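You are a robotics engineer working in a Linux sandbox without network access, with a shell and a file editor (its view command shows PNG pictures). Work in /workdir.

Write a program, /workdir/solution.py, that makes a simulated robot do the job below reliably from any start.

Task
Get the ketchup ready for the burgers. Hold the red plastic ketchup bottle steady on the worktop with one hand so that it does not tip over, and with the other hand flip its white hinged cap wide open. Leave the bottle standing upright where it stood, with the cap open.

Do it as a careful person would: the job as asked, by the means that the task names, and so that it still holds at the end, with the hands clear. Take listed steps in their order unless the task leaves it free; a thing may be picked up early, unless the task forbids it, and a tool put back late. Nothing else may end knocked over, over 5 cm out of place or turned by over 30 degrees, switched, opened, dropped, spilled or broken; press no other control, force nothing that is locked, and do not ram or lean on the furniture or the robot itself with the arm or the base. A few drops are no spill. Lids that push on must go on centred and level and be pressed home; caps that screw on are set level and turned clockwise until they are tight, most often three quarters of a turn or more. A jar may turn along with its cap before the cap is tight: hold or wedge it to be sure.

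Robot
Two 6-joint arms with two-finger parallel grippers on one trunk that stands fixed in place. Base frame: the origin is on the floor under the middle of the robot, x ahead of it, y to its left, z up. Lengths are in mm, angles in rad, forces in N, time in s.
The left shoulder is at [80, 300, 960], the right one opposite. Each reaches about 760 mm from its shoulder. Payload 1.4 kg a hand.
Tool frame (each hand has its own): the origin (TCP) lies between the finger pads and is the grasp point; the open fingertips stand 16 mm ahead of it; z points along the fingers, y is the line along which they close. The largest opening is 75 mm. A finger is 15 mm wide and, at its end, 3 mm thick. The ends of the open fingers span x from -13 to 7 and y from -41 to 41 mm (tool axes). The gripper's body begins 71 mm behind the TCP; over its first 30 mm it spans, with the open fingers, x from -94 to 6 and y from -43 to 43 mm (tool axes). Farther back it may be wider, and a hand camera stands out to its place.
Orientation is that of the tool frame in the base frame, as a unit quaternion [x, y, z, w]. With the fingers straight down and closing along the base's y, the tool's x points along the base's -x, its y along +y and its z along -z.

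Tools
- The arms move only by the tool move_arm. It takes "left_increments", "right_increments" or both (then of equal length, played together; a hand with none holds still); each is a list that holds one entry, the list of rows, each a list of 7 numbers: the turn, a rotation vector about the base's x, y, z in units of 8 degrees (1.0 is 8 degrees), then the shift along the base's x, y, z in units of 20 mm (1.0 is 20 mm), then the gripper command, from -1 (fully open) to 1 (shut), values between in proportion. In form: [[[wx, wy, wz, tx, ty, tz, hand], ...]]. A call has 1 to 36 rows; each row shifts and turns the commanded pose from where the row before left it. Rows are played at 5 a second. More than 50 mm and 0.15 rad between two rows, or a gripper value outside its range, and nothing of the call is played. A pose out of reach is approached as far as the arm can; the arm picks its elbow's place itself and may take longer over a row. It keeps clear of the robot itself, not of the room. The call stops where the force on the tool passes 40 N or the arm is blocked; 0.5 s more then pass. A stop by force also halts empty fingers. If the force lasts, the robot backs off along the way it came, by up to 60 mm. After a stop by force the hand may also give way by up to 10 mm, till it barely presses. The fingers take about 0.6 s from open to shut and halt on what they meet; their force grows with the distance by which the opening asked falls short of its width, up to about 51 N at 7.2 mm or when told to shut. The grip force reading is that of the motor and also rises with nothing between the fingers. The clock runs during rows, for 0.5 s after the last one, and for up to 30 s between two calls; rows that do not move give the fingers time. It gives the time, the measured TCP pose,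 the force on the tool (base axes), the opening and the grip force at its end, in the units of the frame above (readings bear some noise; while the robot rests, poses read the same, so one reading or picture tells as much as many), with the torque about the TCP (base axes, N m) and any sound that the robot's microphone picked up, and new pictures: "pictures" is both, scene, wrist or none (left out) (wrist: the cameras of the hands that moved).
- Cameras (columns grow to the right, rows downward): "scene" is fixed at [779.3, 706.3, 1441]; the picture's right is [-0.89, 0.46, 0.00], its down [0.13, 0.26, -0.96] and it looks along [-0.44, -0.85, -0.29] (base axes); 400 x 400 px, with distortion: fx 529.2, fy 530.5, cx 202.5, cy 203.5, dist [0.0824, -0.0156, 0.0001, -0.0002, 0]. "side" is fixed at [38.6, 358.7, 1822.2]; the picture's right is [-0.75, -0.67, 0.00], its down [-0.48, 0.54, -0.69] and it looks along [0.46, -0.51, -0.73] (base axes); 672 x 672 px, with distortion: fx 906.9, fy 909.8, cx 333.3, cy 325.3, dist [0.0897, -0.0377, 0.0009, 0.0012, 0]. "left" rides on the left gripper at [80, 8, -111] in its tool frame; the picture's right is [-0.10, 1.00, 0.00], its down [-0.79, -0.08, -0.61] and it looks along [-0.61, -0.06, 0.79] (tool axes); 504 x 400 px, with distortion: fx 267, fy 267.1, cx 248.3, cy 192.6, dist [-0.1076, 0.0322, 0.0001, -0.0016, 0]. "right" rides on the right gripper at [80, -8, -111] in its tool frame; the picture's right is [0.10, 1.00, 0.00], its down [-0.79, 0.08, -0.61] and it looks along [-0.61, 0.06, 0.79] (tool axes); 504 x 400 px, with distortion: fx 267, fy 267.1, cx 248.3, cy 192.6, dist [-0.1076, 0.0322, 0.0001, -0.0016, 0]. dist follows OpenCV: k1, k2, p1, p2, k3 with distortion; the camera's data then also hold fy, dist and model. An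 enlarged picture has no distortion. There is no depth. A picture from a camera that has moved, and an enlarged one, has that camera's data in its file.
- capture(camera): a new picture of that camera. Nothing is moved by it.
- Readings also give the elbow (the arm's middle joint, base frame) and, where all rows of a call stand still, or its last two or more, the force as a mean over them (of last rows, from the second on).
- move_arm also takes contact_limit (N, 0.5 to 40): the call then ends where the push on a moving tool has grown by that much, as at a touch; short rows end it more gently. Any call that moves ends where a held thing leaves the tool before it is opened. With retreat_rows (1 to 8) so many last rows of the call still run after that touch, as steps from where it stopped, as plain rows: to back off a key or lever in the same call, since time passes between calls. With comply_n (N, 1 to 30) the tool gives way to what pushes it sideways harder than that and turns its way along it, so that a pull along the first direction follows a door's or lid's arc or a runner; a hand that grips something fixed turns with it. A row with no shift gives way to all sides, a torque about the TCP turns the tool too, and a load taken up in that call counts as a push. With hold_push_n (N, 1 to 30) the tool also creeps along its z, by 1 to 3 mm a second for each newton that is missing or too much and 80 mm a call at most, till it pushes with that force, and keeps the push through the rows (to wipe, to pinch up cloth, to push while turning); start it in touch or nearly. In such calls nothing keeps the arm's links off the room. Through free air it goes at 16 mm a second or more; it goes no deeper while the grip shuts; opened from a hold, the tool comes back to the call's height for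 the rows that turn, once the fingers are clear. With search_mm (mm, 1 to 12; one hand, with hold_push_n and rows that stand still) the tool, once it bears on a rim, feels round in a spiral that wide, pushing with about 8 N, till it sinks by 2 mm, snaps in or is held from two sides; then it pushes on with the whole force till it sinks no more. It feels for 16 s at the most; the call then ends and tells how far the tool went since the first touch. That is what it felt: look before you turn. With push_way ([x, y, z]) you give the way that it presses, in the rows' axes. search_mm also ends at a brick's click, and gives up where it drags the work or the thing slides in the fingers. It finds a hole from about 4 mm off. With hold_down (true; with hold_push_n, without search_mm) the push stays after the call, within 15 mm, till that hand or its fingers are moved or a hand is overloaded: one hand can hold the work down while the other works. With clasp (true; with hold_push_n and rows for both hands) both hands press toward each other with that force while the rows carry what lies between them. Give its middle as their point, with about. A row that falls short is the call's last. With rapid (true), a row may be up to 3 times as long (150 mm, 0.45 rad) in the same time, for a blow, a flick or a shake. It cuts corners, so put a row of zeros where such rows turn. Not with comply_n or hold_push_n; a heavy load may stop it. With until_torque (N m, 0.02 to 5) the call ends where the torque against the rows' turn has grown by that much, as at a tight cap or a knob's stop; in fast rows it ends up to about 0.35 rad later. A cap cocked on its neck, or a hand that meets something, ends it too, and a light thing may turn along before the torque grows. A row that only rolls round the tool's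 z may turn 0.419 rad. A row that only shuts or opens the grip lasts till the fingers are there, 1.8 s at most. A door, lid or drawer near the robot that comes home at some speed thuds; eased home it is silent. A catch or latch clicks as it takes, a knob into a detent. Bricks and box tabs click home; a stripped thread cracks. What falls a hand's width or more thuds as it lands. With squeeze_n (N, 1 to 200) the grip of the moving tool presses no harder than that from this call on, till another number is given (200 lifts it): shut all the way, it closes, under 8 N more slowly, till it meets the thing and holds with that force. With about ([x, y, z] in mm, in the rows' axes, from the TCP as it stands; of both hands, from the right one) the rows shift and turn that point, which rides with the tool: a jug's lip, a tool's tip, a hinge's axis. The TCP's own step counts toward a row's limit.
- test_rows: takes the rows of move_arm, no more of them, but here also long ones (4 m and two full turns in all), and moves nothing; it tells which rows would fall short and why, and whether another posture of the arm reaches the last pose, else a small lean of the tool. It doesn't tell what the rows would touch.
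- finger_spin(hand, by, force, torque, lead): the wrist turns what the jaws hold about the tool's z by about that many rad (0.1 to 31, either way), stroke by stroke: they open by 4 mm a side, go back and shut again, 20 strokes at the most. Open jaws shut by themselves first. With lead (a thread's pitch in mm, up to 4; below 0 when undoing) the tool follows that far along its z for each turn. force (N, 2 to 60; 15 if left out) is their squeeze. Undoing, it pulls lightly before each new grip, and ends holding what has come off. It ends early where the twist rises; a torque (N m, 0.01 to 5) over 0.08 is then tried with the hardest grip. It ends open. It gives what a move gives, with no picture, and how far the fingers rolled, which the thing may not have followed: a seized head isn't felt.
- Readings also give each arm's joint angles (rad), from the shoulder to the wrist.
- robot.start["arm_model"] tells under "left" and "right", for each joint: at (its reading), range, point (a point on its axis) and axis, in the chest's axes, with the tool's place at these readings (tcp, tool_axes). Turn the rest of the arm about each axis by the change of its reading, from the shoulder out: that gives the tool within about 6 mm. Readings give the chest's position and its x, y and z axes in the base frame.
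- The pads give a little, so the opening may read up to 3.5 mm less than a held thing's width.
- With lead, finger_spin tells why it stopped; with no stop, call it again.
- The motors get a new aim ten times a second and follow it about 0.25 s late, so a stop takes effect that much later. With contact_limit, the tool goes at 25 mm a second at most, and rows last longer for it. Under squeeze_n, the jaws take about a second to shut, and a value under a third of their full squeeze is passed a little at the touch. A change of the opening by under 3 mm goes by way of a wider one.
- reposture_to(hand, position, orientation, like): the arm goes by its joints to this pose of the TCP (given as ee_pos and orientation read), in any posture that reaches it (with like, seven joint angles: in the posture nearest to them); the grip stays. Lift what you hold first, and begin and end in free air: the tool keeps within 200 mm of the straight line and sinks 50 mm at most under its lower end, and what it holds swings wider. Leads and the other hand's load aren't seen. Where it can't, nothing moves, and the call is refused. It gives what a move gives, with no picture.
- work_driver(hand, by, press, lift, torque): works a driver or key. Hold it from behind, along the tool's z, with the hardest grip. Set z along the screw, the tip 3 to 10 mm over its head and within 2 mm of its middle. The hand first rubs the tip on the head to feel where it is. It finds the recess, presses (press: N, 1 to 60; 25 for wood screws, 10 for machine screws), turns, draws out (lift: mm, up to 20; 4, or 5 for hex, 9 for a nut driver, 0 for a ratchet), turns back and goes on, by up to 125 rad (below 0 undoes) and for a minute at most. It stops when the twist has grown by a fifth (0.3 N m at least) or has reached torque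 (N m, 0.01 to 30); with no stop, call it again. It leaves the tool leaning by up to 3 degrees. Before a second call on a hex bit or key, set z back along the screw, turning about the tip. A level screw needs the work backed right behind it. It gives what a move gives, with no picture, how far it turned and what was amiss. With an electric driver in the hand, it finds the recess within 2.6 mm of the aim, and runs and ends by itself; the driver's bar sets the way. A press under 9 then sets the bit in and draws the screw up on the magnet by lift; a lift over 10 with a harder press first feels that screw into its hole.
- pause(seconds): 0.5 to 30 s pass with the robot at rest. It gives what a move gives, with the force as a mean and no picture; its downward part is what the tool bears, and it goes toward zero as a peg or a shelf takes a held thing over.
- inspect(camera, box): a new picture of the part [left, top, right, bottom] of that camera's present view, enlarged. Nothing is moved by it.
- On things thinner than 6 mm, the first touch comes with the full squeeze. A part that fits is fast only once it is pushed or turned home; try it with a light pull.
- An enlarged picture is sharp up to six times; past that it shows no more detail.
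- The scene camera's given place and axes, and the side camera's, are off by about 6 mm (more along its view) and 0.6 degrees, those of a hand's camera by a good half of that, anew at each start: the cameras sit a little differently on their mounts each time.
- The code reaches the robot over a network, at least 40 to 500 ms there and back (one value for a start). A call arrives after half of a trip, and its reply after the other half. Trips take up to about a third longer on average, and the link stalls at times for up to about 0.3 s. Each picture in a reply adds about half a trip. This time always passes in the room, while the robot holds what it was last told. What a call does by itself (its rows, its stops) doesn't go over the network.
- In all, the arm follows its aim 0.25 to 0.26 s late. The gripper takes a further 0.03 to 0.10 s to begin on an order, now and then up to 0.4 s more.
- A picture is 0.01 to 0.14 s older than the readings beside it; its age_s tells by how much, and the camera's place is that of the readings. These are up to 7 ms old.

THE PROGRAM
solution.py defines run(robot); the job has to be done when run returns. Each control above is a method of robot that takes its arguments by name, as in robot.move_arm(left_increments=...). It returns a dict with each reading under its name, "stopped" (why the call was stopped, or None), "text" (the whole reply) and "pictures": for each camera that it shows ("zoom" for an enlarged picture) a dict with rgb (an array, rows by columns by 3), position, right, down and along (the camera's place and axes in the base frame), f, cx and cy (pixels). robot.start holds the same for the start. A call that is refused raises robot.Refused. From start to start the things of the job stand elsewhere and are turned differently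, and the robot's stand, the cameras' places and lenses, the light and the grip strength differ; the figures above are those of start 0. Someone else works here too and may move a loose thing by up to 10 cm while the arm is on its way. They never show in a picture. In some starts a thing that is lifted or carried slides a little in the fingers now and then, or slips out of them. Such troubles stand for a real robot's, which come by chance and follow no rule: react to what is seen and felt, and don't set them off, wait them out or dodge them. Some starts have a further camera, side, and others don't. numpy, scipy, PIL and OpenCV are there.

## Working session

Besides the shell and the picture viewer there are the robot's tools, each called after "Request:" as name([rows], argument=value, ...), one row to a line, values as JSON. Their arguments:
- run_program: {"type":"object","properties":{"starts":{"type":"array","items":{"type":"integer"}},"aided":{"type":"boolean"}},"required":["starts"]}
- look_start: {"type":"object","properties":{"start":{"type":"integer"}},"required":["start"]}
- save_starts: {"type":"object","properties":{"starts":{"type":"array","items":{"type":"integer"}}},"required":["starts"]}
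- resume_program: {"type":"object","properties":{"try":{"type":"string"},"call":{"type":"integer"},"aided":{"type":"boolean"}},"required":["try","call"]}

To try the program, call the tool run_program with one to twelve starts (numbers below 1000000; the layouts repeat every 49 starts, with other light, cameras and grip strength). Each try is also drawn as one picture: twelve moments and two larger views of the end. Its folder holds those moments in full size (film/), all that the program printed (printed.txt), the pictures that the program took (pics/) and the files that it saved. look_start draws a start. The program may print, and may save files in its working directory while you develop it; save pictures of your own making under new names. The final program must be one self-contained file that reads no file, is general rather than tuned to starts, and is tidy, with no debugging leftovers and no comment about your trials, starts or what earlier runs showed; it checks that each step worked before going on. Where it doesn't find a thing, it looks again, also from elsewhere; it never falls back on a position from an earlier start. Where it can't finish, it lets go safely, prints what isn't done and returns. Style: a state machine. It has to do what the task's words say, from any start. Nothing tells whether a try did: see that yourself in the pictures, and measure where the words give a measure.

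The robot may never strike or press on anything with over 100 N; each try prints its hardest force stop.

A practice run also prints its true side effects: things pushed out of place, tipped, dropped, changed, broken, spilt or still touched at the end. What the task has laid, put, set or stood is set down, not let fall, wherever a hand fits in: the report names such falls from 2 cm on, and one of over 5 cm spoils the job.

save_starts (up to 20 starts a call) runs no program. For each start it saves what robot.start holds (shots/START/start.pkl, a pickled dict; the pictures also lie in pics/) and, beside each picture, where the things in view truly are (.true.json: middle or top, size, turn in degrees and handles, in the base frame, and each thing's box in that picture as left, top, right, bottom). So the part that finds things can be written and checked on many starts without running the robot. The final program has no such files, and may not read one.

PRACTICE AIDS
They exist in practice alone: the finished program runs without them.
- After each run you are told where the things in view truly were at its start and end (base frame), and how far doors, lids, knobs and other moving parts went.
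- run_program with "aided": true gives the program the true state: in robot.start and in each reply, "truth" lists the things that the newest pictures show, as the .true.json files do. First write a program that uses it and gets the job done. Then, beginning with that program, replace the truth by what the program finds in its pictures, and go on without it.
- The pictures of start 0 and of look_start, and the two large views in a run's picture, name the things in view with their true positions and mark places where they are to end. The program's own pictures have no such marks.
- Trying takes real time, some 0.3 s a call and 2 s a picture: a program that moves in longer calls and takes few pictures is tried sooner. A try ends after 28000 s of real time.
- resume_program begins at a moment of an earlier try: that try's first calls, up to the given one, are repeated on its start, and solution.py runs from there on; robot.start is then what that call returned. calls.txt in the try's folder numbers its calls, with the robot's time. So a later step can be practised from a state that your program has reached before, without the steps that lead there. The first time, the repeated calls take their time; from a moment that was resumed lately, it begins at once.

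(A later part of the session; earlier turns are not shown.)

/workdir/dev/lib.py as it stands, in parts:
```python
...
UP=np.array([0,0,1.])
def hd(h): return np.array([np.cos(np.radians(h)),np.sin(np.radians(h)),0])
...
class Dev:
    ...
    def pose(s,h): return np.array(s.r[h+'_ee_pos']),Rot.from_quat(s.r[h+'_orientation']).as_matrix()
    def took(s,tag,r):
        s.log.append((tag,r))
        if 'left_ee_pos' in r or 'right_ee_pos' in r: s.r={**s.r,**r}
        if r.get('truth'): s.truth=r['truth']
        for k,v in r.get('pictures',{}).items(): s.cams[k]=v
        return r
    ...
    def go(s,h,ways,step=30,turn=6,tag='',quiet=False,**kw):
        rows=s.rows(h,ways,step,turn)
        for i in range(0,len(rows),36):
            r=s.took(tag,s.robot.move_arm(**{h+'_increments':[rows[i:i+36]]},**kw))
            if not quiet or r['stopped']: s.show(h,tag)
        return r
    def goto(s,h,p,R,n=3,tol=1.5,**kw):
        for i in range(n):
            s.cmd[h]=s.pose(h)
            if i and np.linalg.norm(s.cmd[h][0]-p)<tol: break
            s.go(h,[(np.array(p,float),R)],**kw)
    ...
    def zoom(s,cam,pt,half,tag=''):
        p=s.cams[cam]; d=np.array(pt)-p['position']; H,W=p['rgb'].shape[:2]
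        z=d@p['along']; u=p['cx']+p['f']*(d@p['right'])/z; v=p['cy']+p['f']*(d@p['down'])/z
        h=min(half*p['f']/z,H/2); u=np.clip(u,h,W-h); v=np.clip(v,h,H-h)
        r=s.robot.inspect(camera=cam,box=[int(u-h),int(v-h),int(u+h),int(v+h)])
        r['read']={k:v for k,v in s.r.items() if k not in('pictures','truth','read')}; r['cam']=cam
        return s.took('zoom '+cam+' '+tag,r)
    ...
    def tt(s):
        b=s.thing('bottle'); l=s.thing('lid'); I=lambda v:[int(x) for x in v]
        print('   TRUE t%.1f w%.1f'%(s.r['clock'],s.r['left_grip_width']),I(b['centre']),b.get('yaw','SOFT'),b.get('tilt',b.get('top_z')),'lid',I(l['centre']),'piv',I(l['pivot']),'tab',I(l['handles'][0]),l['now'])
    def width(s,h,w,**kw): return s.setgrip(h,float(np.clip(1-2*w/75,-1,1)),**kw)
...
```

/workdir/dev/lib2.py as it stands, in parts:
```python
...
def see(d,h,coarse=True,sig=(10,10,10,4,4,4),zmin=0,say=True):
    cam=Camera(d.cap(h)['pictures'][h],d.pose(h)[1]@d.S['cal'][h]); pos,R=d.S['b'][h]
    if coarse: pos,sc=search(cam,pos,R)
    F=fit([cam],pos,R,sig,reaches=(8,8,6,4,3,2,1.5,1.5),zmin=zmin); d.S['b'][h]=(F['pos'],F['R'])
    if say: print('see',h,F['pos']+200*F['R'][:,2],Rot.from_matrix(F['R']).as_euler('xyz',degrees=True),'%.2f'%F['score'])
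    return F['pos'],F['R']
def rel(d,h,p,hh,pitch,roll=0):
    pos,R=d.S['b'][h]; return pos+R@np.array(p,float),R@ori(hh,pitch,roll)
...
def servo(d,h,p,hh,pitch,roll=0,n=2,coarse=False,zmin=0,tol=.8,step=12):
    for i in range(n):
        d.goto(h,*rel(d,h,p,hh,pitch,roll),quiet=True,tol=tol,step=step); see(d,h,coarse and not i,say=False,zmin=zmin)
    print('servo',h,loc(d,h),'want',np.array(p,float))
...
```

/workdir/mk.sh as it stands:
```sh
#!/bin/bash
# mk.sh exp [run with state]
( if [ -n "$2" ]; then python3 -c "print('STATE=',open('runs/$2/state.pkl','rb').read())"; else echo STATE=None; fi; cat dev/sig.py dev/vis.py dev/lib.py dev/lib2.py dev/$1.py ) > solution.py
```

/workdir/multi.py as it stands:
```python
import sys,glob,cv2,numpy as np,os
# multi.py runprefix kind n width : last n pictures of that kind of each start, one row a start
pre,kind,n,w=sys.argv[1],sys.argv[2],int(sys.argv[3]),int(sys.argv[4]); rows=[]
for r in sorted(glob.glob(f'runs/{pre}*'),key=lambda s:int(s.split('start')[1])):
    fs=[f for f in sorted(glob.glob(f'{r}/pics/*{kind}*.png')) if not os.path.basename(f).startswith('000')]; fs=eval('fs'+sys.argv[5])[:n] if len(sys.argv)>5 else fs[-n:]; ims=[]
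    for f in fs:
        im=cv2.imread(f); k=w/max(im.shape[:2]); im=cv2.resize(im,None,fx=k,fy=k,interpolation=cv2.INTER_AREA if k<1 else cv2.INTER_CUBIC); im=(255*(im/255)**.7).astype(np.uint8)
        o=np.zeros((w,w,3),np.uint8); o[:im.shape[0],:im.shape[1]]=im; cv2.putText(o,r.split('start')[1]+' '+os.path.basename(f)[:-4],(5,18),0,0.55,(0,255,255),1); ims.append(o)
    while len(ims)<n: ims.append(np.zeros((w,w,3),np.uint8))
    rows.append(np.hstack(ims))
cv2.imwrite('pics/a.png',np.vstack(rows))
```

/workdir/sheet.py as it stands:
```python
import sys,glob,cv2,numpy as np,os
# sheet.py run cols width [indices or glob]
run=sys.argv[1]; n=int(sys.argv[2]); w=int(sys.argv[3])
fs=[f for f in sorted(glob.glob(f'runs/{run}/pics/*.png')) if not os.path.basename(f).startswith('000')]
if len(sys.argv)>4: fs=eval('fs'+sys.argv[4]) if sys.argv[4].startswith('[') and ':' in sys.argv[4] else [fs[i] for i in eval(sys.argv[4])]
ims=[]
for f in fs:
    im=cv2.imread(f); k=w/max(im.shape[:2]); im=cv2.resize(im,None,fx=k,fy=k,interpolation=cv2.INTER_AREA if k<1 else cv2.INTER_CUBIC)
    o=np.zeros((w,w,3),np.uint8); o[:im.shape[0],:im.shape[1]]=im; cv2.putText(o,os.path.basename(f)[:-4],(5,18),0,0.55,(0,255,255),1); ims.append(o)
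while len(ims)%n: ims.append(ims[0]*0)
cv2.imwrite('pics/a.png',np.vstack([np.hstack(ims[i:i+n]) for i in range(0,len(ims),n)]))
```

Request:
run_program(starts=[26,75,124,173], aided=true)

```text
start 26: the program ran to its end; ended at 43 s after 51 calls; force stops 0; side effects: ketchup is still touched; picture: runs/023_start26/film.png
truly, at the start (base frame, mm): tomato ketchup bottle middle [561.0, 55.0, 1008.0], turned -53.0 degrees; tomato ketchup bottle flip lid middle [561.0, 55.0, 1110.0], turned to -0.0 degrees (shut 0.0, open 150.0); kitchen roll middle [478.0, -417.0, 1025.0], turned -60.0 degrees; dish brush middle [450.0, -625.0, 930.0], turned -78.0 degrees; bun top middle [731.0, 282.0, 931.0]; serving platter middle [732.0, 225.0, 920.0], turned -90.0 degrees; tongs middle [668.0, 566.0, 925.0], turned 92.0 degrees; bun top middle [731.0, 169.0, 931.0]
truly, at the end (base frame, mm): tomato ketchup bottle middle [548.0, 45.0, 1009.0]; tomato ketchup bottle flip lid middle [548.0, 44.0, 1110.0], turned to 0.2 degrees (shut 0.0, open 150.0); bun top middle [731.0, 169.0, 931.0]; serving platter middle [732.0, 225.0, 920.0], turned -90.0 degrees; bun top middle [731.0, 282.0, 931.0]; mayonnaise tub middle [878.0, -197.0, 946.0], turned -90.0 degrees
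truly, parts that move: tomato ketchup bottle flip lid turns from 0 (shut) to 150 (open) degrees: -0 at the start, -0 to 0.5 on the way, 0.2 at the end
V 0
see left [ 549.2   54.  1130.7] [  2.1  -3.2 -53.4] 0.83
see right [ 564.    56.8 1105.3] [  0.5   2.8 -52.9] 1.00
servo left [-73.6   0.4  70.8] want [-75.   0.  71.]
servo left [-11.9   0.9  66.1] want [-12.   0.  66.]
servo right [ -1.  -43.8 210.9] want [ -0. -50. 207.]
servo right [ -2.3 -16.3 206.4] want [ -0. -20. 207.]
servo right [ -0.9   0.9 196.3] want [  0.    0.  203.5]
   TRUE t33.4 w75.0 [561, 55, 1008] -53.0 0 lid [561, 55, 1110] piv [577, 67, 1107] tab [543, 42, 1107] -0.0
grip r t34.5 [ 569.    51.7 1111.9] err [ 0.7  0.3 -3.9] [0.2 0.3 0.2] F [4.4, 3.4, 1.4] w 38.2 58.9  
   TRUE t34.5 w75.0 [561, 55, 1008] -53.0 0 lid [560, 55, 1110] piv [577, 67, 1107] tab [543, 42, 1107] -0.0
both r t35.8 [ 568.2   51.3 1111.6] err [-0.8 -0.3  6.4] [ 1.1 -1.5  0.2] F [-2.7, -1.9, 0.2] w 38.2 59.2  
   TRUE t35.8 w75.0 [558, 53, 1008] -53.0 1 lid [560, 54, 1111] piv [576, 67, 1107] tab [542, 41, 1108] 0.5
both r t37.3 [ 569.2   48.4 1127.9] err [-0.6 -3.2 21.3] [ 1.7 -3.5 -0.2] F [2.1, -0.1, 1.2] w 0.0 44.8 stopped in row 3 (right hand): the held thing left the tool; the commanded pose is now the measured one 
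   TRUE t37.3 w75.0 [543, 42, 1009] SOFT 1119.0 lid [537, 38, 1109] piv [554, 50, 1107] tab [520, 25, 1104] 0.1
grip l t39.6 [537.9  48.5 991.2] err [-9.3 -9.8 -2.6] [-0.3  1.3 -2.7] F [-4.7, -0.8, -0.1] w 43.8 25.5  
   TRUE t39.6 w43.8 [548, 45, 1009] SOFT 1125.0 lid [548, 43, 1110] piv [564, 55, 1106] tab [530, 31, 1106] -0.0
   TRUE t41.2 w43.8 [548, 45, 1009] SOFT 1124.0 lid [548, 44, 1110] piv [565, 56, 1106] tab [531, 31, 1106] 0.0
   TRUE t42.9 w43.8 [548, 45, 1009] SOFT 1123.0 lid [548, 44, 1110] piv [565, 56, 1106] tab [531, 32, 1106] 0.0

start 75: the program ran to its end; ended at 54 s after 56 calls; force stops 0; side effects: ketchup is still touched; picture: runs/023_start75/film.png
truly, at the start (base frame, mm): tomato ketchup bottle middle [561.0, 55.0, 1008.0], turned -53.0 degrees; tomato ketchup bottle flip lid middle [561.0, 55.0, 1110.0], turned to -0.0 degrees (shut 0.0, open 150.0); kitchen roll middle [478.0, -417.0, 1025.0], turned -60.0 degrees; dish brush middle [450.0, -625.0, 930.0], turned -78.0 degrees; bun top middle [731.0, 282.0, 931.0]; serving platter middle [732.0, 225.0, 920.0], turned -90.0 degrees; tongs middle [668.0, 566.0, 925.0], turned 92.0 degrees; bun top middle [731.0, 169.0, 931.0]
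truly, at the end (base frame, mm): tomato ketchup bottle middle [552.0, 49.0, 1010.0]; tomato ketchup bottle flip lid middle [555.0, 51.0, 1116.0], turned to 19.2 degrees (shut 0.0, open 150.0); bun top middle [731.0, 169.0, 931.0]; serving platter middle [732.0, 225.0, 920.0], turned -90.0 degrees; bun top middle [731.0, 282.0, 931.0]; mayonnaise tub middle [878.0, -197.0, 946.0], turned -90.0 degrees
truly, parts that move: tomato ketchup bottle flip lid turns from 0 (shut) to 150 (open) degrees: -0 at the start, -0 to 19.2 on the way, 19.2 at the end
V 1
see left [ 549.3   56.  1131.1] [  2.2  -3.5 -53. ] 0.96
see right [ 562.4   55.6 1106. ] [  1.2   2.7 -52.9] 0.99
servo left [-74.   -0.8  67.4] want [-75.   0.  71.]
servo left [-9.9  1.8 67.5] want [-12.   0.  66.]
servo right [ -1.5 -44.3 210.9] want [ -0. -50. 207.]
servo right [ -1.1 -16.4 205.2] want [ -0. -20. 207.]
servo right [  1.1   1.  201.7] want [  0.    0.  203.5]
   TRUE t41.8 w74.9 [561, 55, 1008] -53.0 0 lid [561, 55, 1110] piv [577, 67, 1107] tab [543, 42, 1107] -0.0
grip r t43.6 [ 569.6   51.7 1115.4] err [ 1.2 -0.  -1.6] [0.3 0.2 0.3] F [3.8, 3.7, 1.8] w 38.0 59.2  
   TRUE t43.6 w74.9 [561, 55, 1008] -53.0 0 lid [561, 55, 1110] piv [577, 67, 1107] tab [543, 42, 1107] -0.0
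both r t45.2 [ 567.9   51.2 1115.7] err [-1.9 -0.6  7. ] [ 1.3 -0.9  0.2] F [-4.2, -3.3, 0.2] w 38.0 59.2  
   TRUE t45.2 w74.9 [556, 52, 1008] -53.0 2 lid [559, 54, 1111] piv [575, 66, 1106] tab [542, 41, 1109] 0.6
both r t46.9 [ 569.3   51.9 1116. ] err [-2.2 -0.8  5.9] [ 1.4 -0.8  0.2] F [-8.3, -5.1, 0.4] w 38.0 59.3  
   TRUE t46.9 w74.9 [555, 51, 1009] -53.0 4 lid [560, 54, 1112] piv [576, 66, 1106] tab [543, 41, 1111] 3.2
both r t48.5 [ 569.9   51.6 1117.2] err [-2.7 -2.   5.8] [ 1.  -0.2  0.1] F [-9.1, -5.0, -3.6] w 38.0 59.5  
   TRUE t48.5 w74.9 [555, 51, 1009] -53.0 3 lid [561, 54, 1114] piv [576, 66, 1106] tab [543, 41, 1115] 7.9
grip l t50.1 [541.6  52.3 990.6] err [-5.6 -7.1 -3.2] [-0.5  1.1 -1.1] F [2.6, -0.9, 0.0] w 51.0 0.5 stopped in row 1 (right hand): the held thing left the tool; the commanded pose is now the measured one 
   TRUE t50.1 w51.0 [553, 49, 1009] SOFT 1109.0 lid [556, 52, 1116] piv [571, 62, 1106] tab [539, 38, 1119] 17.5
   TRUE t52.1 w44.1 [552, 49, 1010] SOFT 1110.0 lid [556, 52, 1116] piv [570, 62, 1106] tab [538, 39, 1120] 18.5
   TRUE t54.1 w44.1 [552, 49, 1010] SOFT 1110.0 lid [555, 51, 1116] piv [569, 62, 1106] tab [538, 39, 1121] 19.1

start 124: the program ran to its end; ended at 52 s after 62 calls; force stops 0; side effects: ketchup is still touched; picture: runs/023_start124/film.png
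truly, at the start (base frame, mm): tomato ketchup bottle middle [561.0, 55.0, 1008.0], turned -53.0 degrees; tomato ketchup bottle flip lid middle [561.0, 55.0, 1110.0], turned to -0.0 degrees (shut 0.0, open 150.0); kitchen roll middle [478.0, -417.0, 1025.0], turned -60.0 degrees; bun top middle [731.0, 282.0, 931.0]; serving platter middle [732.0, 225.0, 920.0], turned -90.0 degrees; tongs middle [668.0, 566.0, 925.0], turned 92.0 degrees; bun top middle [731.0, 169.0, 931.0]
truly, at the end (base frame, mm): tomato ketchup bottle middle [557.0, 50.0, 1010.0]; tomato ketchup bottle flip lid middle [561.0, 53.0, 1117.0], turned to 20.2 degrees (shut 0.0, open 150.0); bun top middle [731.0, 169.0, 931.0]; serving platter middle [732.0, 225.0, 920.0], turned -90.0 degrees; bun top middle [731.0, 282.0, 931.0]; mayonnaise tub middle [878.0, -197.0, 946.0], turned -90.0 degrees
truly, parts that move: tomato ketchup bottle flip lid turns from 0 (shut) to 150 (open) degrees: -0 at the start, -0 to 20.5 on the way, 20.2 at the end
 right [ 561.4   55.1 1106.3] [ -0.3   2.7 -53.1] 0.99
servo left [-74.7  -0.2  71.3] want [-75.   0.  71.]
servo left [-12.5   0.7  65.6] want [-12.   0.  66.]
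servo right [ -0.7 -43.2 208.1] want [ -0. -50. 207.]
servo right [ -0.6 -17.  206.7] want [ -0. -20. 207.]
servo right [  0.8   1.4 202. ] want [  0.    0.  203.5]
   TRUE t36.4 w74.9 [561, 55, 1008] -53.0 0 lid [561, 55, 1110] piv [577, 67, 1107] tab [543, 42, 1107] -0.0
grip r t38.2 [ 570.4   51.9 1115.7] err [ 1.1  0.2 -1.4] [ 0.   0.1 -0.1] F [2.8, 2.0, 1.1] w 38.0 58.8  
   TRUE t38.2 w74.9 [561, 55, 1008] -53.0 0 lid [561, 54, 1110] piv [577, 66, 1107] tab [544, 41, 1107] 0.0
both r t39.5 [ 570.5   51.  1115.6] err [-0.2 -1.1  6.6] [ 0.9 -1.  -0.4] F [-5.0, -2.5, -0.1] w 38.0 58.5  
   TRUE t39.5 w74.9 [558, 51, 1008] -53.0 2 lid [561, 54, 1111] piv [577, 66, 1106] tab [543, 40, 1108] 0.3
both r t40.9 [ 571.1   51.8 1116.2] err [ 0.  -1.2  5.9] [ 1.  -1.  -0.5] F [-8.8, -6.3, 0.2] w 38.0 58.6  
   TRUE t40.9 w74.9 [558, 51, 1008] -53.0 2 lid [561, 54, 1112] piv [577, 66, 1106] tab [544, 41, 1111] 4.0
both r t42.2 [ 570.4   52.5 1117.8] err [-1.1 -1.4  6.3] [ 0.8 -0.8 -0.3] F [-6.0, -3.7, -3.6] w 38.0 58.9  
   TRUE t42.2 w74.9 [558, 51, 1008] -53.0 2 lid [561, 54, 1114] piv [577, 66, 1106] tab [544, 41, 1114] 8.5
both r t43.6 [ 571.4   53.7 1118.9] err [-0.7 -1.2  6.2] [ 0.7 -0.5 -0.4] F [-8.3, -4.7, -2.0] w 38.0 59.3  
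   TRUE t43.6 w74.9 [558, 52, 1008] -53.0 3 lid [562, 55, 1115] piv [577, 66, 1106] tab [545, 42, 1117] 12.6
both r t44.9 [ 572.1   54.2 1119.7] err [-0.6 -1.8  5.8] [ 0.7 -0.6 -0.4] F [-8.3, -5.5, -4.9] w 38.0 59.4  
   TRUE t44.9 w74.9 [558, 52, 1008] -53.0 3 lid [563, 55, 1117] piv [578, 66, 1106] tab [546, 42, 1120] 16.4
both r t46.2 [ 572.8   55.4 1120.4] err [ 0.2 -1.7  5.4] [ 0.5 -0.4 -0.3] F [-10.2, -6.1, -5.7] w 38.0 58.7  
   TRUE t46.2 w74.9 [558, 52, 1008] -52.0 3 lid [564, 56, 1118] piv [578, 67, 1106] tab [547, 43, 1123] 20.5
grip l t48.0 [543.7  55.6 991.1] err [-3.2 -2.9 -2.8] [ 0.2  0.5 -1. ] F [-2.9, 1.0, 0.4] w 45.4 18.0 stopped in row 1 (right hand): the held thing left the tool; the commanded pose is now the measured one 
   TRUE t48.0 w45.4 [557, 51, 1010] SOFT 1110.0 lid [561, 53, 1117] piv [575, 64, 1106] tab [544, 40, 1121] 20.0
   TRUE t49.8 w43.5 [557, 50, 1010] SOFT 1110.0 lid [561, 53, 1117] piv [575, 63, 1106] tab [544, 40, 1121] 20.1
   TRUE t51.5 w42.9 [557, 50, 1010] SOFT 1110.0 lid [561, 53, 1117] piv [574, 63, 1106] tab [543, 40, 1121] 20.2

start 173: the program ran to its end; ended at 75 s after 74 calls; force stops 0; side effects: ketchup is still touched; picture: runs/023_start173/film.png
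truly, at the start (base frame, mm): tomato ketchup bottle middle [561.0, 55.0, 1008.0], turned -53.0 degrees; tomato ketchup bottle flip lid middle [561.0, 55.0, 1110.0], turned to -0.0 degrees (shut 0.0, open 150.0); kitchen roll middle [478.0, -417.0, 1025.0], turned -60.0 degrees; dish brush middle [450.0, -625.0, 930.0], turned -78.0 degrees; bun top middle [731.0, 282.0, 931.0]; serving platter middle [732.0, 225.0, 920.0], turned -90.0 degrees; tongs middle [668.0, 566.0, 925.0], turned 92.0 degrees; bun top middle [731.0, 169.0, 931.0]
truly, at the end (base frame, mm): tomato ketchup bottle middle [553.0, 49.0, 1010.0]; tomato ketchup bottle flip lid middle [560.0, 53.0, 1118.0], turned to 22.9 degrees (shut 0.0, open 150.0); bun top middle [731.0, 169.0, 931.0]; serving platter middle [732.0, 225.0, 920.0], turned -90.0 degrees; bun top middle [731.0, 282.0, 931.0]; mayonnaise tub middle [878.0, -197.0, 946.0], turned -90.0 degrees
truly, parts that move: tomato ketchup bottle flip lid turns from 0 (shut) to 150 (open) degrees: -0 at the start, -0 to 25.7 on the way, 22.9 at the end
9.    54.2 1115.2] err [-4.9 -0.6 -1.9] [ 0.3  0.5 -0.1] F [-11.5, -8.0, -6.1] w 38.1 58.6  
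   TRUE t53.5 w75.1 [555, 51, 1009] -53.0 4 lid [562, 56, 1115] piv [577, 67, 1106] tab [545, 43, 1118] 12.5
both r t55.2 [ 570.1   53.8 1116.5] err [-4.1 -1.2 -1.9] [ 0.2  0.9 -0.3] F [-4.9, -3.4, -3.6] w 38.1 58.8  
   TRUE t55.2 w75.1 [556, 51, 1009] -53.0 4 lid [563, 57, 1117] piv [577, 67, 1106] tab [546, 44, 1121] 16.7
both r t57.0 [ 570.6   53.6 1117.4] err [-4.  -1.6 -2.2] [ 0.3  0.7 -0.3] F [-9.8, -7.7, -7.7] w 38.1 58.8  
   TRUE t57.0 w75.1 [556, 51, 1009] -52.0 4 lid [564, 57, 1118] piv [577, 68, 1106] tab [547, 44, 1124] 20.5
both r t58.8 [ 569.8   53.1 1117.7] err [-5.3 -1.7 -3.1] [ 1.4 -0.7 -0.5] F [-2.9, -2.1, -1.2] w 38.1 58.6  
   TRUE t58.8 w75.1 [555, 51, 1009] -52.0 4 lid [563, 57, 1119] piv [576, 67, 1106] tab [547, 44, 1125] 22.8
both r t60.5 [ 572.2   54.6 1117.6] err [-4.1 -0.6 -4.4] [ 4.2 -4.5 -0.7] F [0.7, 0.9, 0.8] w 38.1 58.9  
   TRUE t60.5 w75.1 [557, 52, 1009] -52.0 5 lid [566, 59, 1118] piv [579, 69, 1106] tab [549, 46, 1124] 21.3
both r t62.2 [ 567.5   51.8 1117.6] err [-8.  -2.4 -5.5] [ 6.  -6.8 -0.7] F [-3.9, -2.6, -0.7] w 38.1 58.7  
   TRUE t62.2 w75.1 [554, 50, 1008] -52.0 3 lid [561, 55, 1119] piv [574, 65, 1106] tab [544, 42, 1126] 24.2
both r t64.0 [ 565.4   50.  1117.9] err [-12.9  -6.   -6.3] [ 8.1 -9.7 -0.9] F [-5.0, -3.1, -2.0] w 38.1 59.2  
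   TRUE t64.0 w75.1 [553, 49, 1008] -52.0 2 lid [559, 54, 1119] piv [571, 64, 1106] tab [542, 41, 1126] 25.6
both r t65.8 [ 565.    50.  1117.9] err [-18.2  -8.6  -7.3] [ 10.5 -12.8  -1.1] F [-6.5, -3.4, -3.2] w 38.1 58.2  
   TRUE t65.8 w75.1 [553, 49, 1008] -52.0 2 lid [558, 53, 1119] piv [571, 63, 1106] tab [542, 41, 1126] 25.7
both r t67.6 [ 564.5   49.6 1118.2] err [-23.7 -12.3  -8. ] [ 12.7 -15.9  -1.3] F [0.7, 2.0, 2.5] w 38.1 58.7  
   TRUE t67.6 w75.1 [553, 49, 1008] -52.0 2 lid [558, 53, 1119] piv [571, 63, 1106] tab [542, 41, 1126] 25.7
grip l t69.8 [540.5  52.5 990.3] err [-6.6 -6.5 -3.9] [-0.6  1.3 -1.5] F [0.5, 0.5, 0.4] w 45.9 17.7 stopped in row 1 (right hand): the held thing left the tool; the commanded pose is now the measured one 
   TRUE t69.8 w45.9 [553, 50, 1010] SOFT 1110.0 lid [559, 54, 1117] piv [572, 64, 1105] tab [542, 41, 1123] 22.7
   TRUE t72.0 w43.4 [553, 49, 1010] SOFT 1111.0 lid [560, 53, 1118] piv [573, 64, 1106] tab [543, 41, 1124] 22.8
   TRUE t74.1 w43.4 [553, 49, 1010] SOFT 1110.0 lid [559, 53, 1118] piv [573, 63, 1106] tab [543, 40, 1124] 22.9
```

```bash
cd /workdir && python3 multi.py 023 zoom 4 400; tail -8 runs/023_start75/calls.txt
```

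```text
49 48.5 s move_arm
50 48.7 s inspect
51 50.1 s move_arm
52 50.3 s inspect
53 52.1 s pause
54 52.3 s inspect
55 54.1 s pause
56 54.2 s inspect
```

View /workdir/pics/a.png

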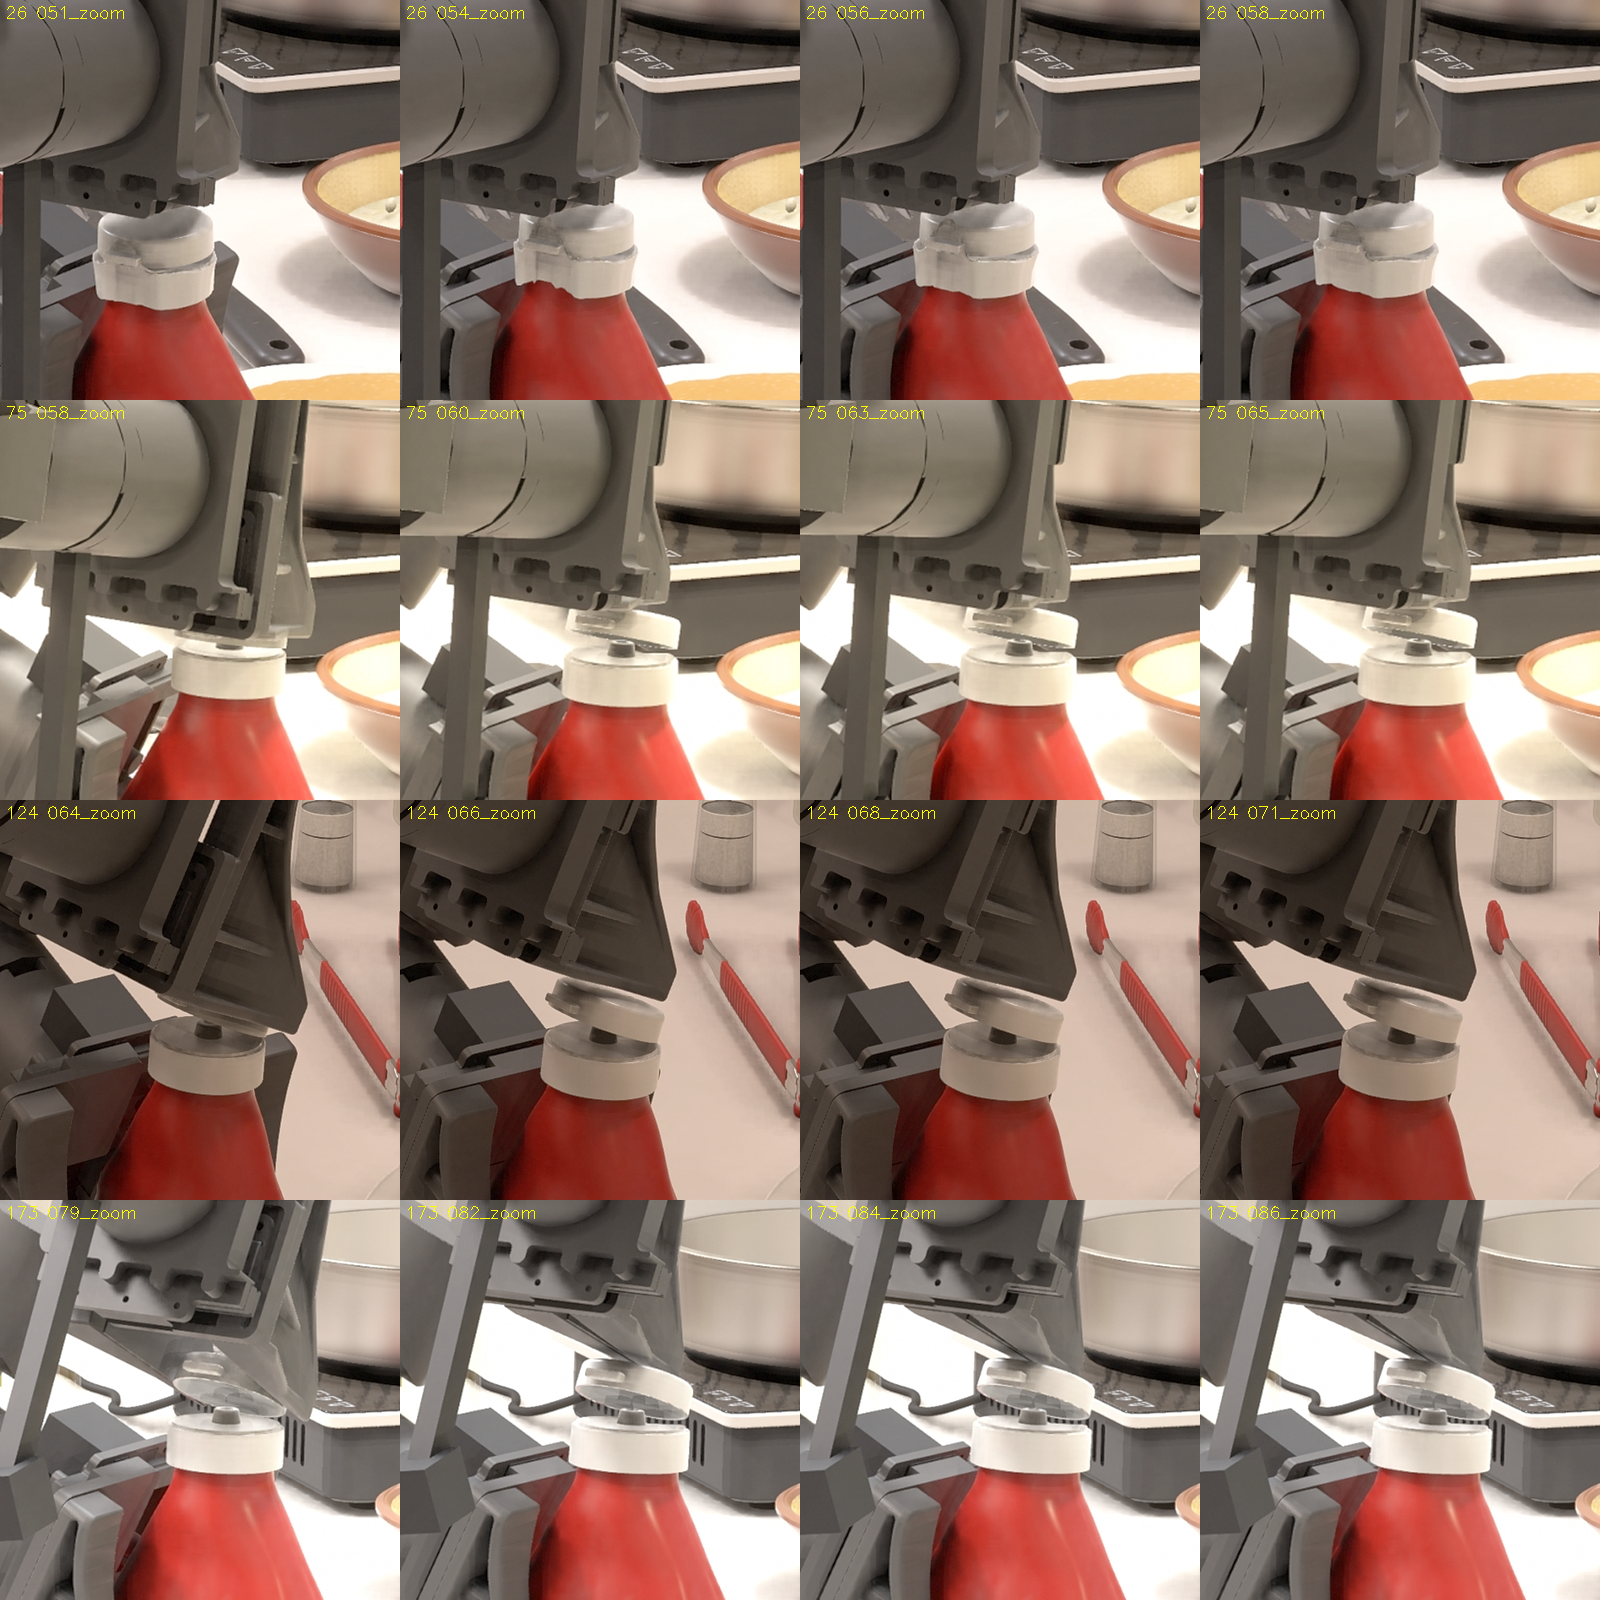

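```bash
cd /workdir && cat > dev/g5.py <<'E'
def exp(d):
    hb=d.S['hb']; cc=d.S['c']+1115*UP; H=hb+90
    def look(): d.zoom('scene',cc,70); d.tt()
    def wait(n):
        for i in range(n): d.took('p',d.robot.pause(seconds=1)); look()
    p,R=d.pose('right'); d.goto('right',p+10*UP-60*R[:,2],R,n=1); see(d,'right',True,zmin=110)
    servo(d,'right',205*UP-50*hd(H),H,3,zmin=110); look()
    for y,z in ((-32,208),(-25,215),(-15,220),(0,222),(15,222),(30,220),(40,214)):
        d.go('right',[rel(d,'right',[0,y,z],H,3)],step=3); look()
    d.go('right',[rel(d,'right',[0,30,260],H,3),rel(d,'right',[0,-60,260],H,3)]); look()
    d.width('left',52); look(); d.width('left',62); look(); d.width('left',75); wait(4)
E
./mk.sh g5 023_start75
```

```text
(no output)
```

Request:
resume_program(try="023_start75", call=55, aided=true)

```text
start 75: the program ran to its end; ended at 92 s after 40 calls; force stops 0; side effects: none; picture: runs/024_start75/film.png
truly, at the start (base frame, mm): tomato ketchup bottle middle [561.0, 55.0, 1008.0], turned -53.0 degrees; tomato ketchup bottle flip lid middle [561.0, 55.0, 1110.0], turned to -0.0 degrees (shut 0.0, open 150.0); kitchen roll middle [478.0, -417.0, 1025.0], turned -60.0 degrees; dish brush middle [450.0, -625.0, 930.0], turned -78.0 degrees; bun top middle [731.0, 282.0, 931.0]; serving platter middle [732.0, 225.0, 920.0], turned -90.0 degrees; tongs middle [668.0, 566.0, 925.0], turned 92.0 degrees; bun top middle [731.0, 169.0, 931.0]
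truly, at the end (base frame, mm): tomato ketchup bottle middle [551.0, 48.0, 1009.0]; tomato ketchup bottle flip lid middle [556.0, 52.0, 1120.0], turned to 32.2 degrees (shut 0.0, open 150.0); bun top middle [731.0, 169.0, 931.0]; serving platter middle [732.0, 225.0, 920.0], turned -90.0 degrees; bun top middle [731.0, 282.0, 931.0]; mayonnaise tub middle [878.0, -197.0, 946.0], turned -90.0 degrees
truly, parts that move: tomato ketchup bottle flip lid turns from 0 (shut) to 150 (open) degrees: -0 at the start, -0 to 32.2 on the way, 32.2 at the end
67.2 [ 546.3   45.5 1118.1] err [-1.  -0.7 -6.2] [-0.1  1.1 -0.4] F [-8.1, -4.5, 3.2] w 0.0 38.9  
   TRUE t67.2 w43.4 [553, 50, 1008] SOFT 1106.0 lid [556, 54, 1109] piv [572, 66, 1104] tab [539, 41, 1108] 1.4
 r t69.0 [ 553.    51.9 1122.6] err [-1.9 -0.2 -7.2] [-0.1  1.2 -0.2] F [-5.6, -4.1, 3.4] w 0.0 39.2  
   TRUE t69.0 w43.2 [553, 50, 1009] SOFT 1109.0 lid [557, 54, 1112] piv [572, 66, 1105] tab [540, 41, 1112] 7.4
 r t71.2 [ 563.8   60.5 1122.7] err [-2.9 -0.7 -9.9] [-0.7  2.  -0.3] F [-4.3, -3.6, 2.3] w 0.0 39.1  
   TRUE t71.2 w43.2 [554, 51, 1009] SOFT 1110.0 lid [558, 55, 1112] piv [573, 67, 1104] tab [540, 42, 1113] 7.6
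 r t73.5 [ 575.6   69.2 1122.5] err [ -3.1  -1.  -10.9] [-0.9  2.2 -0.3] F [-7.2, -5.2, 3.9] w 0.0 39.1  
   TRUE t73.5 w43.7 [554, 51, 1009] SOFT 1109.0 lid [558, 56, 1112] piv [573, 67, 1104] tab [540, 42, 1113] 7.8
 r t75.6 [ 586.9   77.7 1121.9] err [ -3.8  -1.6 -10.3] [-0.9  2.3 -0.3] F [-4.9, -4.0, 1.1] w 0.0 39.7  
   TRUE t75.6 w43.7 [554, 51, 1009] SOFT 1109.0 lid [558, 56, 1112] piv [574, 68, 1104] tab [541, 43, 1112] 7.3
 r t77.4 [ 595.2   83.2 1121.8] err [-3.8 -2.2 -4.9] [-0.7  1.9 -0.4] F [-10.2, -7.7, 2.3] w 0.0 39.2  
   TRUE t77.4 w43.7 [554, 51, 1009] SOFT 1109.0 lid [558, 57, 1111] piv [574, 68, 1104] tab [541, 43, 1112] 6.9
 r t79.4 [ 516.8   26.1 1110.7] err [ -0.1   1.7 -56.6] [-4.6  7.3 -0.4] F [3.7, 2.3, 0.8] w 0.0 39.3  
   TRUE t79.4 w43.0 [552, 50, 1009] SOFT 1110.0 lid [558, 55, 1120] piv [570, 64, 1106] tab [542, 44, 1129] 32.1
grip l t80.8 [542.   53.8 989.5] err [ 1.   1.8 -0.7] [ 0.2 -0.1  0.3] F [-1.6, 0.8, -0.1] w 52.1 0.1  
   TRUE t80.8 w52.1 [552, 49, 1010] SOFT 1110.0 lid [557, 53, 1120] piv [569, 62, 1106] tab [541, 41, 1129] 32.2
grip l t82.3 [542.7  53.8 990. ] err [ 1.7  1.8 -0.2] [ 0.2 -0.1  0.6] F [0.4, 0.7, -0.1] w 62.3 0.1  
   TRUE t82.3 w62.3 [551, 48, 1009] SOFT 1109.0 lid [557, 53, 1120] piv [569, 62, 1106] tab [541, 40, 1129] 32.2
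grip l t83.7 [542.9  54.  990. ] err [ 1.9  2.  -0.2] [ 0.2 -0.3  0.4] F [-0.1, -0.6, -0.8] w 74.9 0.2  
   TRUE t85.5 w74.9 [551, 48, 1009] SOFT 1109.0 lid [556, 52, 1120] piv [568, 61, 1106] tab [540, 40, 1129] 32.2
   TRUE t87.4 w74.9 [551, 48, 1009] SOFT 1109.0 lid [556, 52, 1120] piv [568, 61, 1106] tab [540, 40, 1129] 32.2
   TRUE t89.5 w74.9 [551, 48, 1009] SOFT 1109.0 lid [556, 52, 1120] piv [568, 61, 1106] tab [540, 40, 1129] 32.2
   TRUE t91.5 w74.9 [551, 48, 1009] SOFT 1109.0 lid [556, 52, 1120] piv [568, 61, 1106] tab [540, 40, 1129] 32.2
```

```bash
cd /workdir && head -12 runs/024_start75/printed.txt; python3 sheet.py 024_start75 5 360 '[:15]'; python3 - <<'E'
import pickle
L=pickle.load(open('/workdir/runs/024_start75/out.pkl','rb'))
for t,r in L:
    if 'clock' in r and 70<r['clock']<80 and 'right_ee_pos' in r: print(r['text'][:400],r['right_joint angles'],'\n')
E
```

```text
 r t55.4 [ 527.6   18.3 1147.2] err [ 1.8  0.9 -2.3] [-0.1  0.2  0. ] F [5.6, 4.4, 2.7] w 0.0 39.3  
see right [ 575.7   60.3 1108.1] [  2.6   2.7 -52.6] 0.76
servo right [  6.1 -41.6 208.3] want [ -0. -50. 205.]
   TRUE t63.0 w43.5 [553, 50, 1008] SOFT 1106.0 lid [557, 53, 1109] piv [573, 65, 1104] tab [539, 40, 1107] 0.7
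 r t65.4 [ 542.7   41.3 1118. ] err [ 0.6 -0.7  1.1] [ 0.6  0.  -0.4] F [-0.6, -1.6, 4.8] w 0.0 39.1  
   TRUE t65.4 w43.4 [553, 50, 1008] SOFT 1107.0 lid [557, 54, 1109] piv [573, 66, 1104] tab [539, 41, 1107] 1.0
 r t67.2 [ 546.3   45.5 1118.1] err [-1.  -0.7 -6.2] [-0.1  1.1 -0.4] F [-8.1, -4.5, 3.2] w 0.0 38.9  
   TRUE t67.2 w43.4 [553, 50, 1008] SOFT 1106.0 lid [556, 54, 1109] piv [572, 66, 1104] tab [539, 41, 1108] 1.4
 r t69.0 [ 553.    51.9 1122.6] err [-1.9 -0.2 -7.2] [-0.1  1.2 -0.2] F [-5.6, -4.1, 3.4] w 0.0 39.2  
   TRUE t69.0 w43.2 [553, 50, 1009] SOFT 1109.0 lid [557, 54, 1112] piv [572, 66, 1105] tab [540, 41, 1112] 7.4
 r t71.2 [ 563.8   60.5 1122.7] err [-2.9 -0.7 -9.9] [-0.7  2.  -0.3] F [-4.3, -3.6, 2.3] w 0.0 39.1  
   TRUE t71.2 w43.2 [554, 51, 1009] SOFT 1110.0 lid [558, 55, 1112] piv [573, 67, 1104] tab [540, 42, 1113] 7.6
clock: 71.2
left_ee_pos: [541.3, 52.9, 989.5]
left_orientation: [0.369, 0.744, -0.252, 0.497]
left_contact_force: [-0.5, -0.3, -1.2]
left_wrist_torque: [-0.09, 0.22, -0.02]
left_grip_width: 43.2
left_grasp_force: 26.6
left_joint angles: [0.33, 0.375, 0.0, 1.758, -0.103, 1.019, -0.244]
left_elbow: [168.2, 261.5, 1206.0]
right_ee_pos: [563.8, 60.5, 1122.7]
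right_orientation: [-0.231, 0.681, 0.216, 0 [0.614, 0.429, 0.0, 1.482, -0.307, 1.541, -0.012] 

clock: 73.5
left_ee_pos: [541.4, 53.1, 989.5]
left_orientation: [0.369, 0.744, -0.252, 0.497]
left_contact_force: [0.0, 0.9, 0.9]
left_wrist_torque: [-0.09, 0.17, -0.01]
left_grip_width: 43.7
left_grasp_force: 27.3
left_joint angles: [0.33, 0.375, 0.0, 1.758, -0.103, 1.019, -0.244]
left_elbow: [168.2, 261.5, 1206.0]
right_ee_pos: [575.6, 69.2, 1122.5]
right_orientation: [-0.232, 0.683, 0.215, 0.65 [0.614, 0.49, 0.0, 1.389, -0.269, 1.541, -0.012] 

clock: 75.6
left_ee_pos: [541.4, 53.0, 989.7]
left_orientation: [0.369, 0.744, -0.252, 0.497]
left_contact_force: [-0.5, -0.4, 0.1]
left_wrist_torque: [-0.05, 0.2, 0.04]
left_grip_width: 43.7
left_grasp_force: 27.6
left_joint angles: [0.33, 0.375, 0.0, 1.758, -0.103, 1.019, -0.244]
left_elbow: [168.2, 261.5, 1206.0]
right_ee_pos: [586.9, 77.7, 1121.9]
right_orientation: [-0.232, 0.683, 0.215, 0.65 [0.616, 0.55, 0.0, 1.297, -0.234, 1.543, -0.012] 

clock: 77.4
left_ee_pos: [541.5, 53.3, 989.4]
left_orientation: [0.368, 0.744, -0.252, 0.498]
left_contact_force: [-0.2, -0.7, 0.4]
left_wrist_torque: [-0.11, 0.17, 0.02]
left_grip_width: 43.7
left_grasp_force: 27.2
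left_joint angles: [0.328, 0.375, 0.0, 1.758, -0.101, 1.021, -0.244]
left_elbow: [168.2, 261.5, 1206.0]
right_ee_pos: [595.2, 83.2, 1121.8]
right_orientation: [-0.231, 0.68, 0.215, 0.6 [0.616, 0.593, 0.0, 1.239, -0.227, 1.545, -0.014] 

clock: 79.4
left_ee_pos: [541.3, 52.6, 989.5]
left_orientation: [0.378, 0.739, -0.248, 0.5]
left_contact_force: [-1.2, -0.2, 0.3]
left_wrist_torque: [0.2, 0.14, 0.02]
left_grip_width: 43.0
left_grasp_force: 25.8
left_joint angles: [0.33, 0.375, 0.0, 1.758, -0.101, 1.016, -0.267]
left_elbow: [168.2, 261.5, 1206.0]
right_ee_pos: [516.8, 26.1, 1110.7]
right_orientation: [-0.243, 0.718, 0.203, 0.62]
r [0.613, 0.227, 0.0, 1.693, -0.199, 1.539, -0.016] 
```

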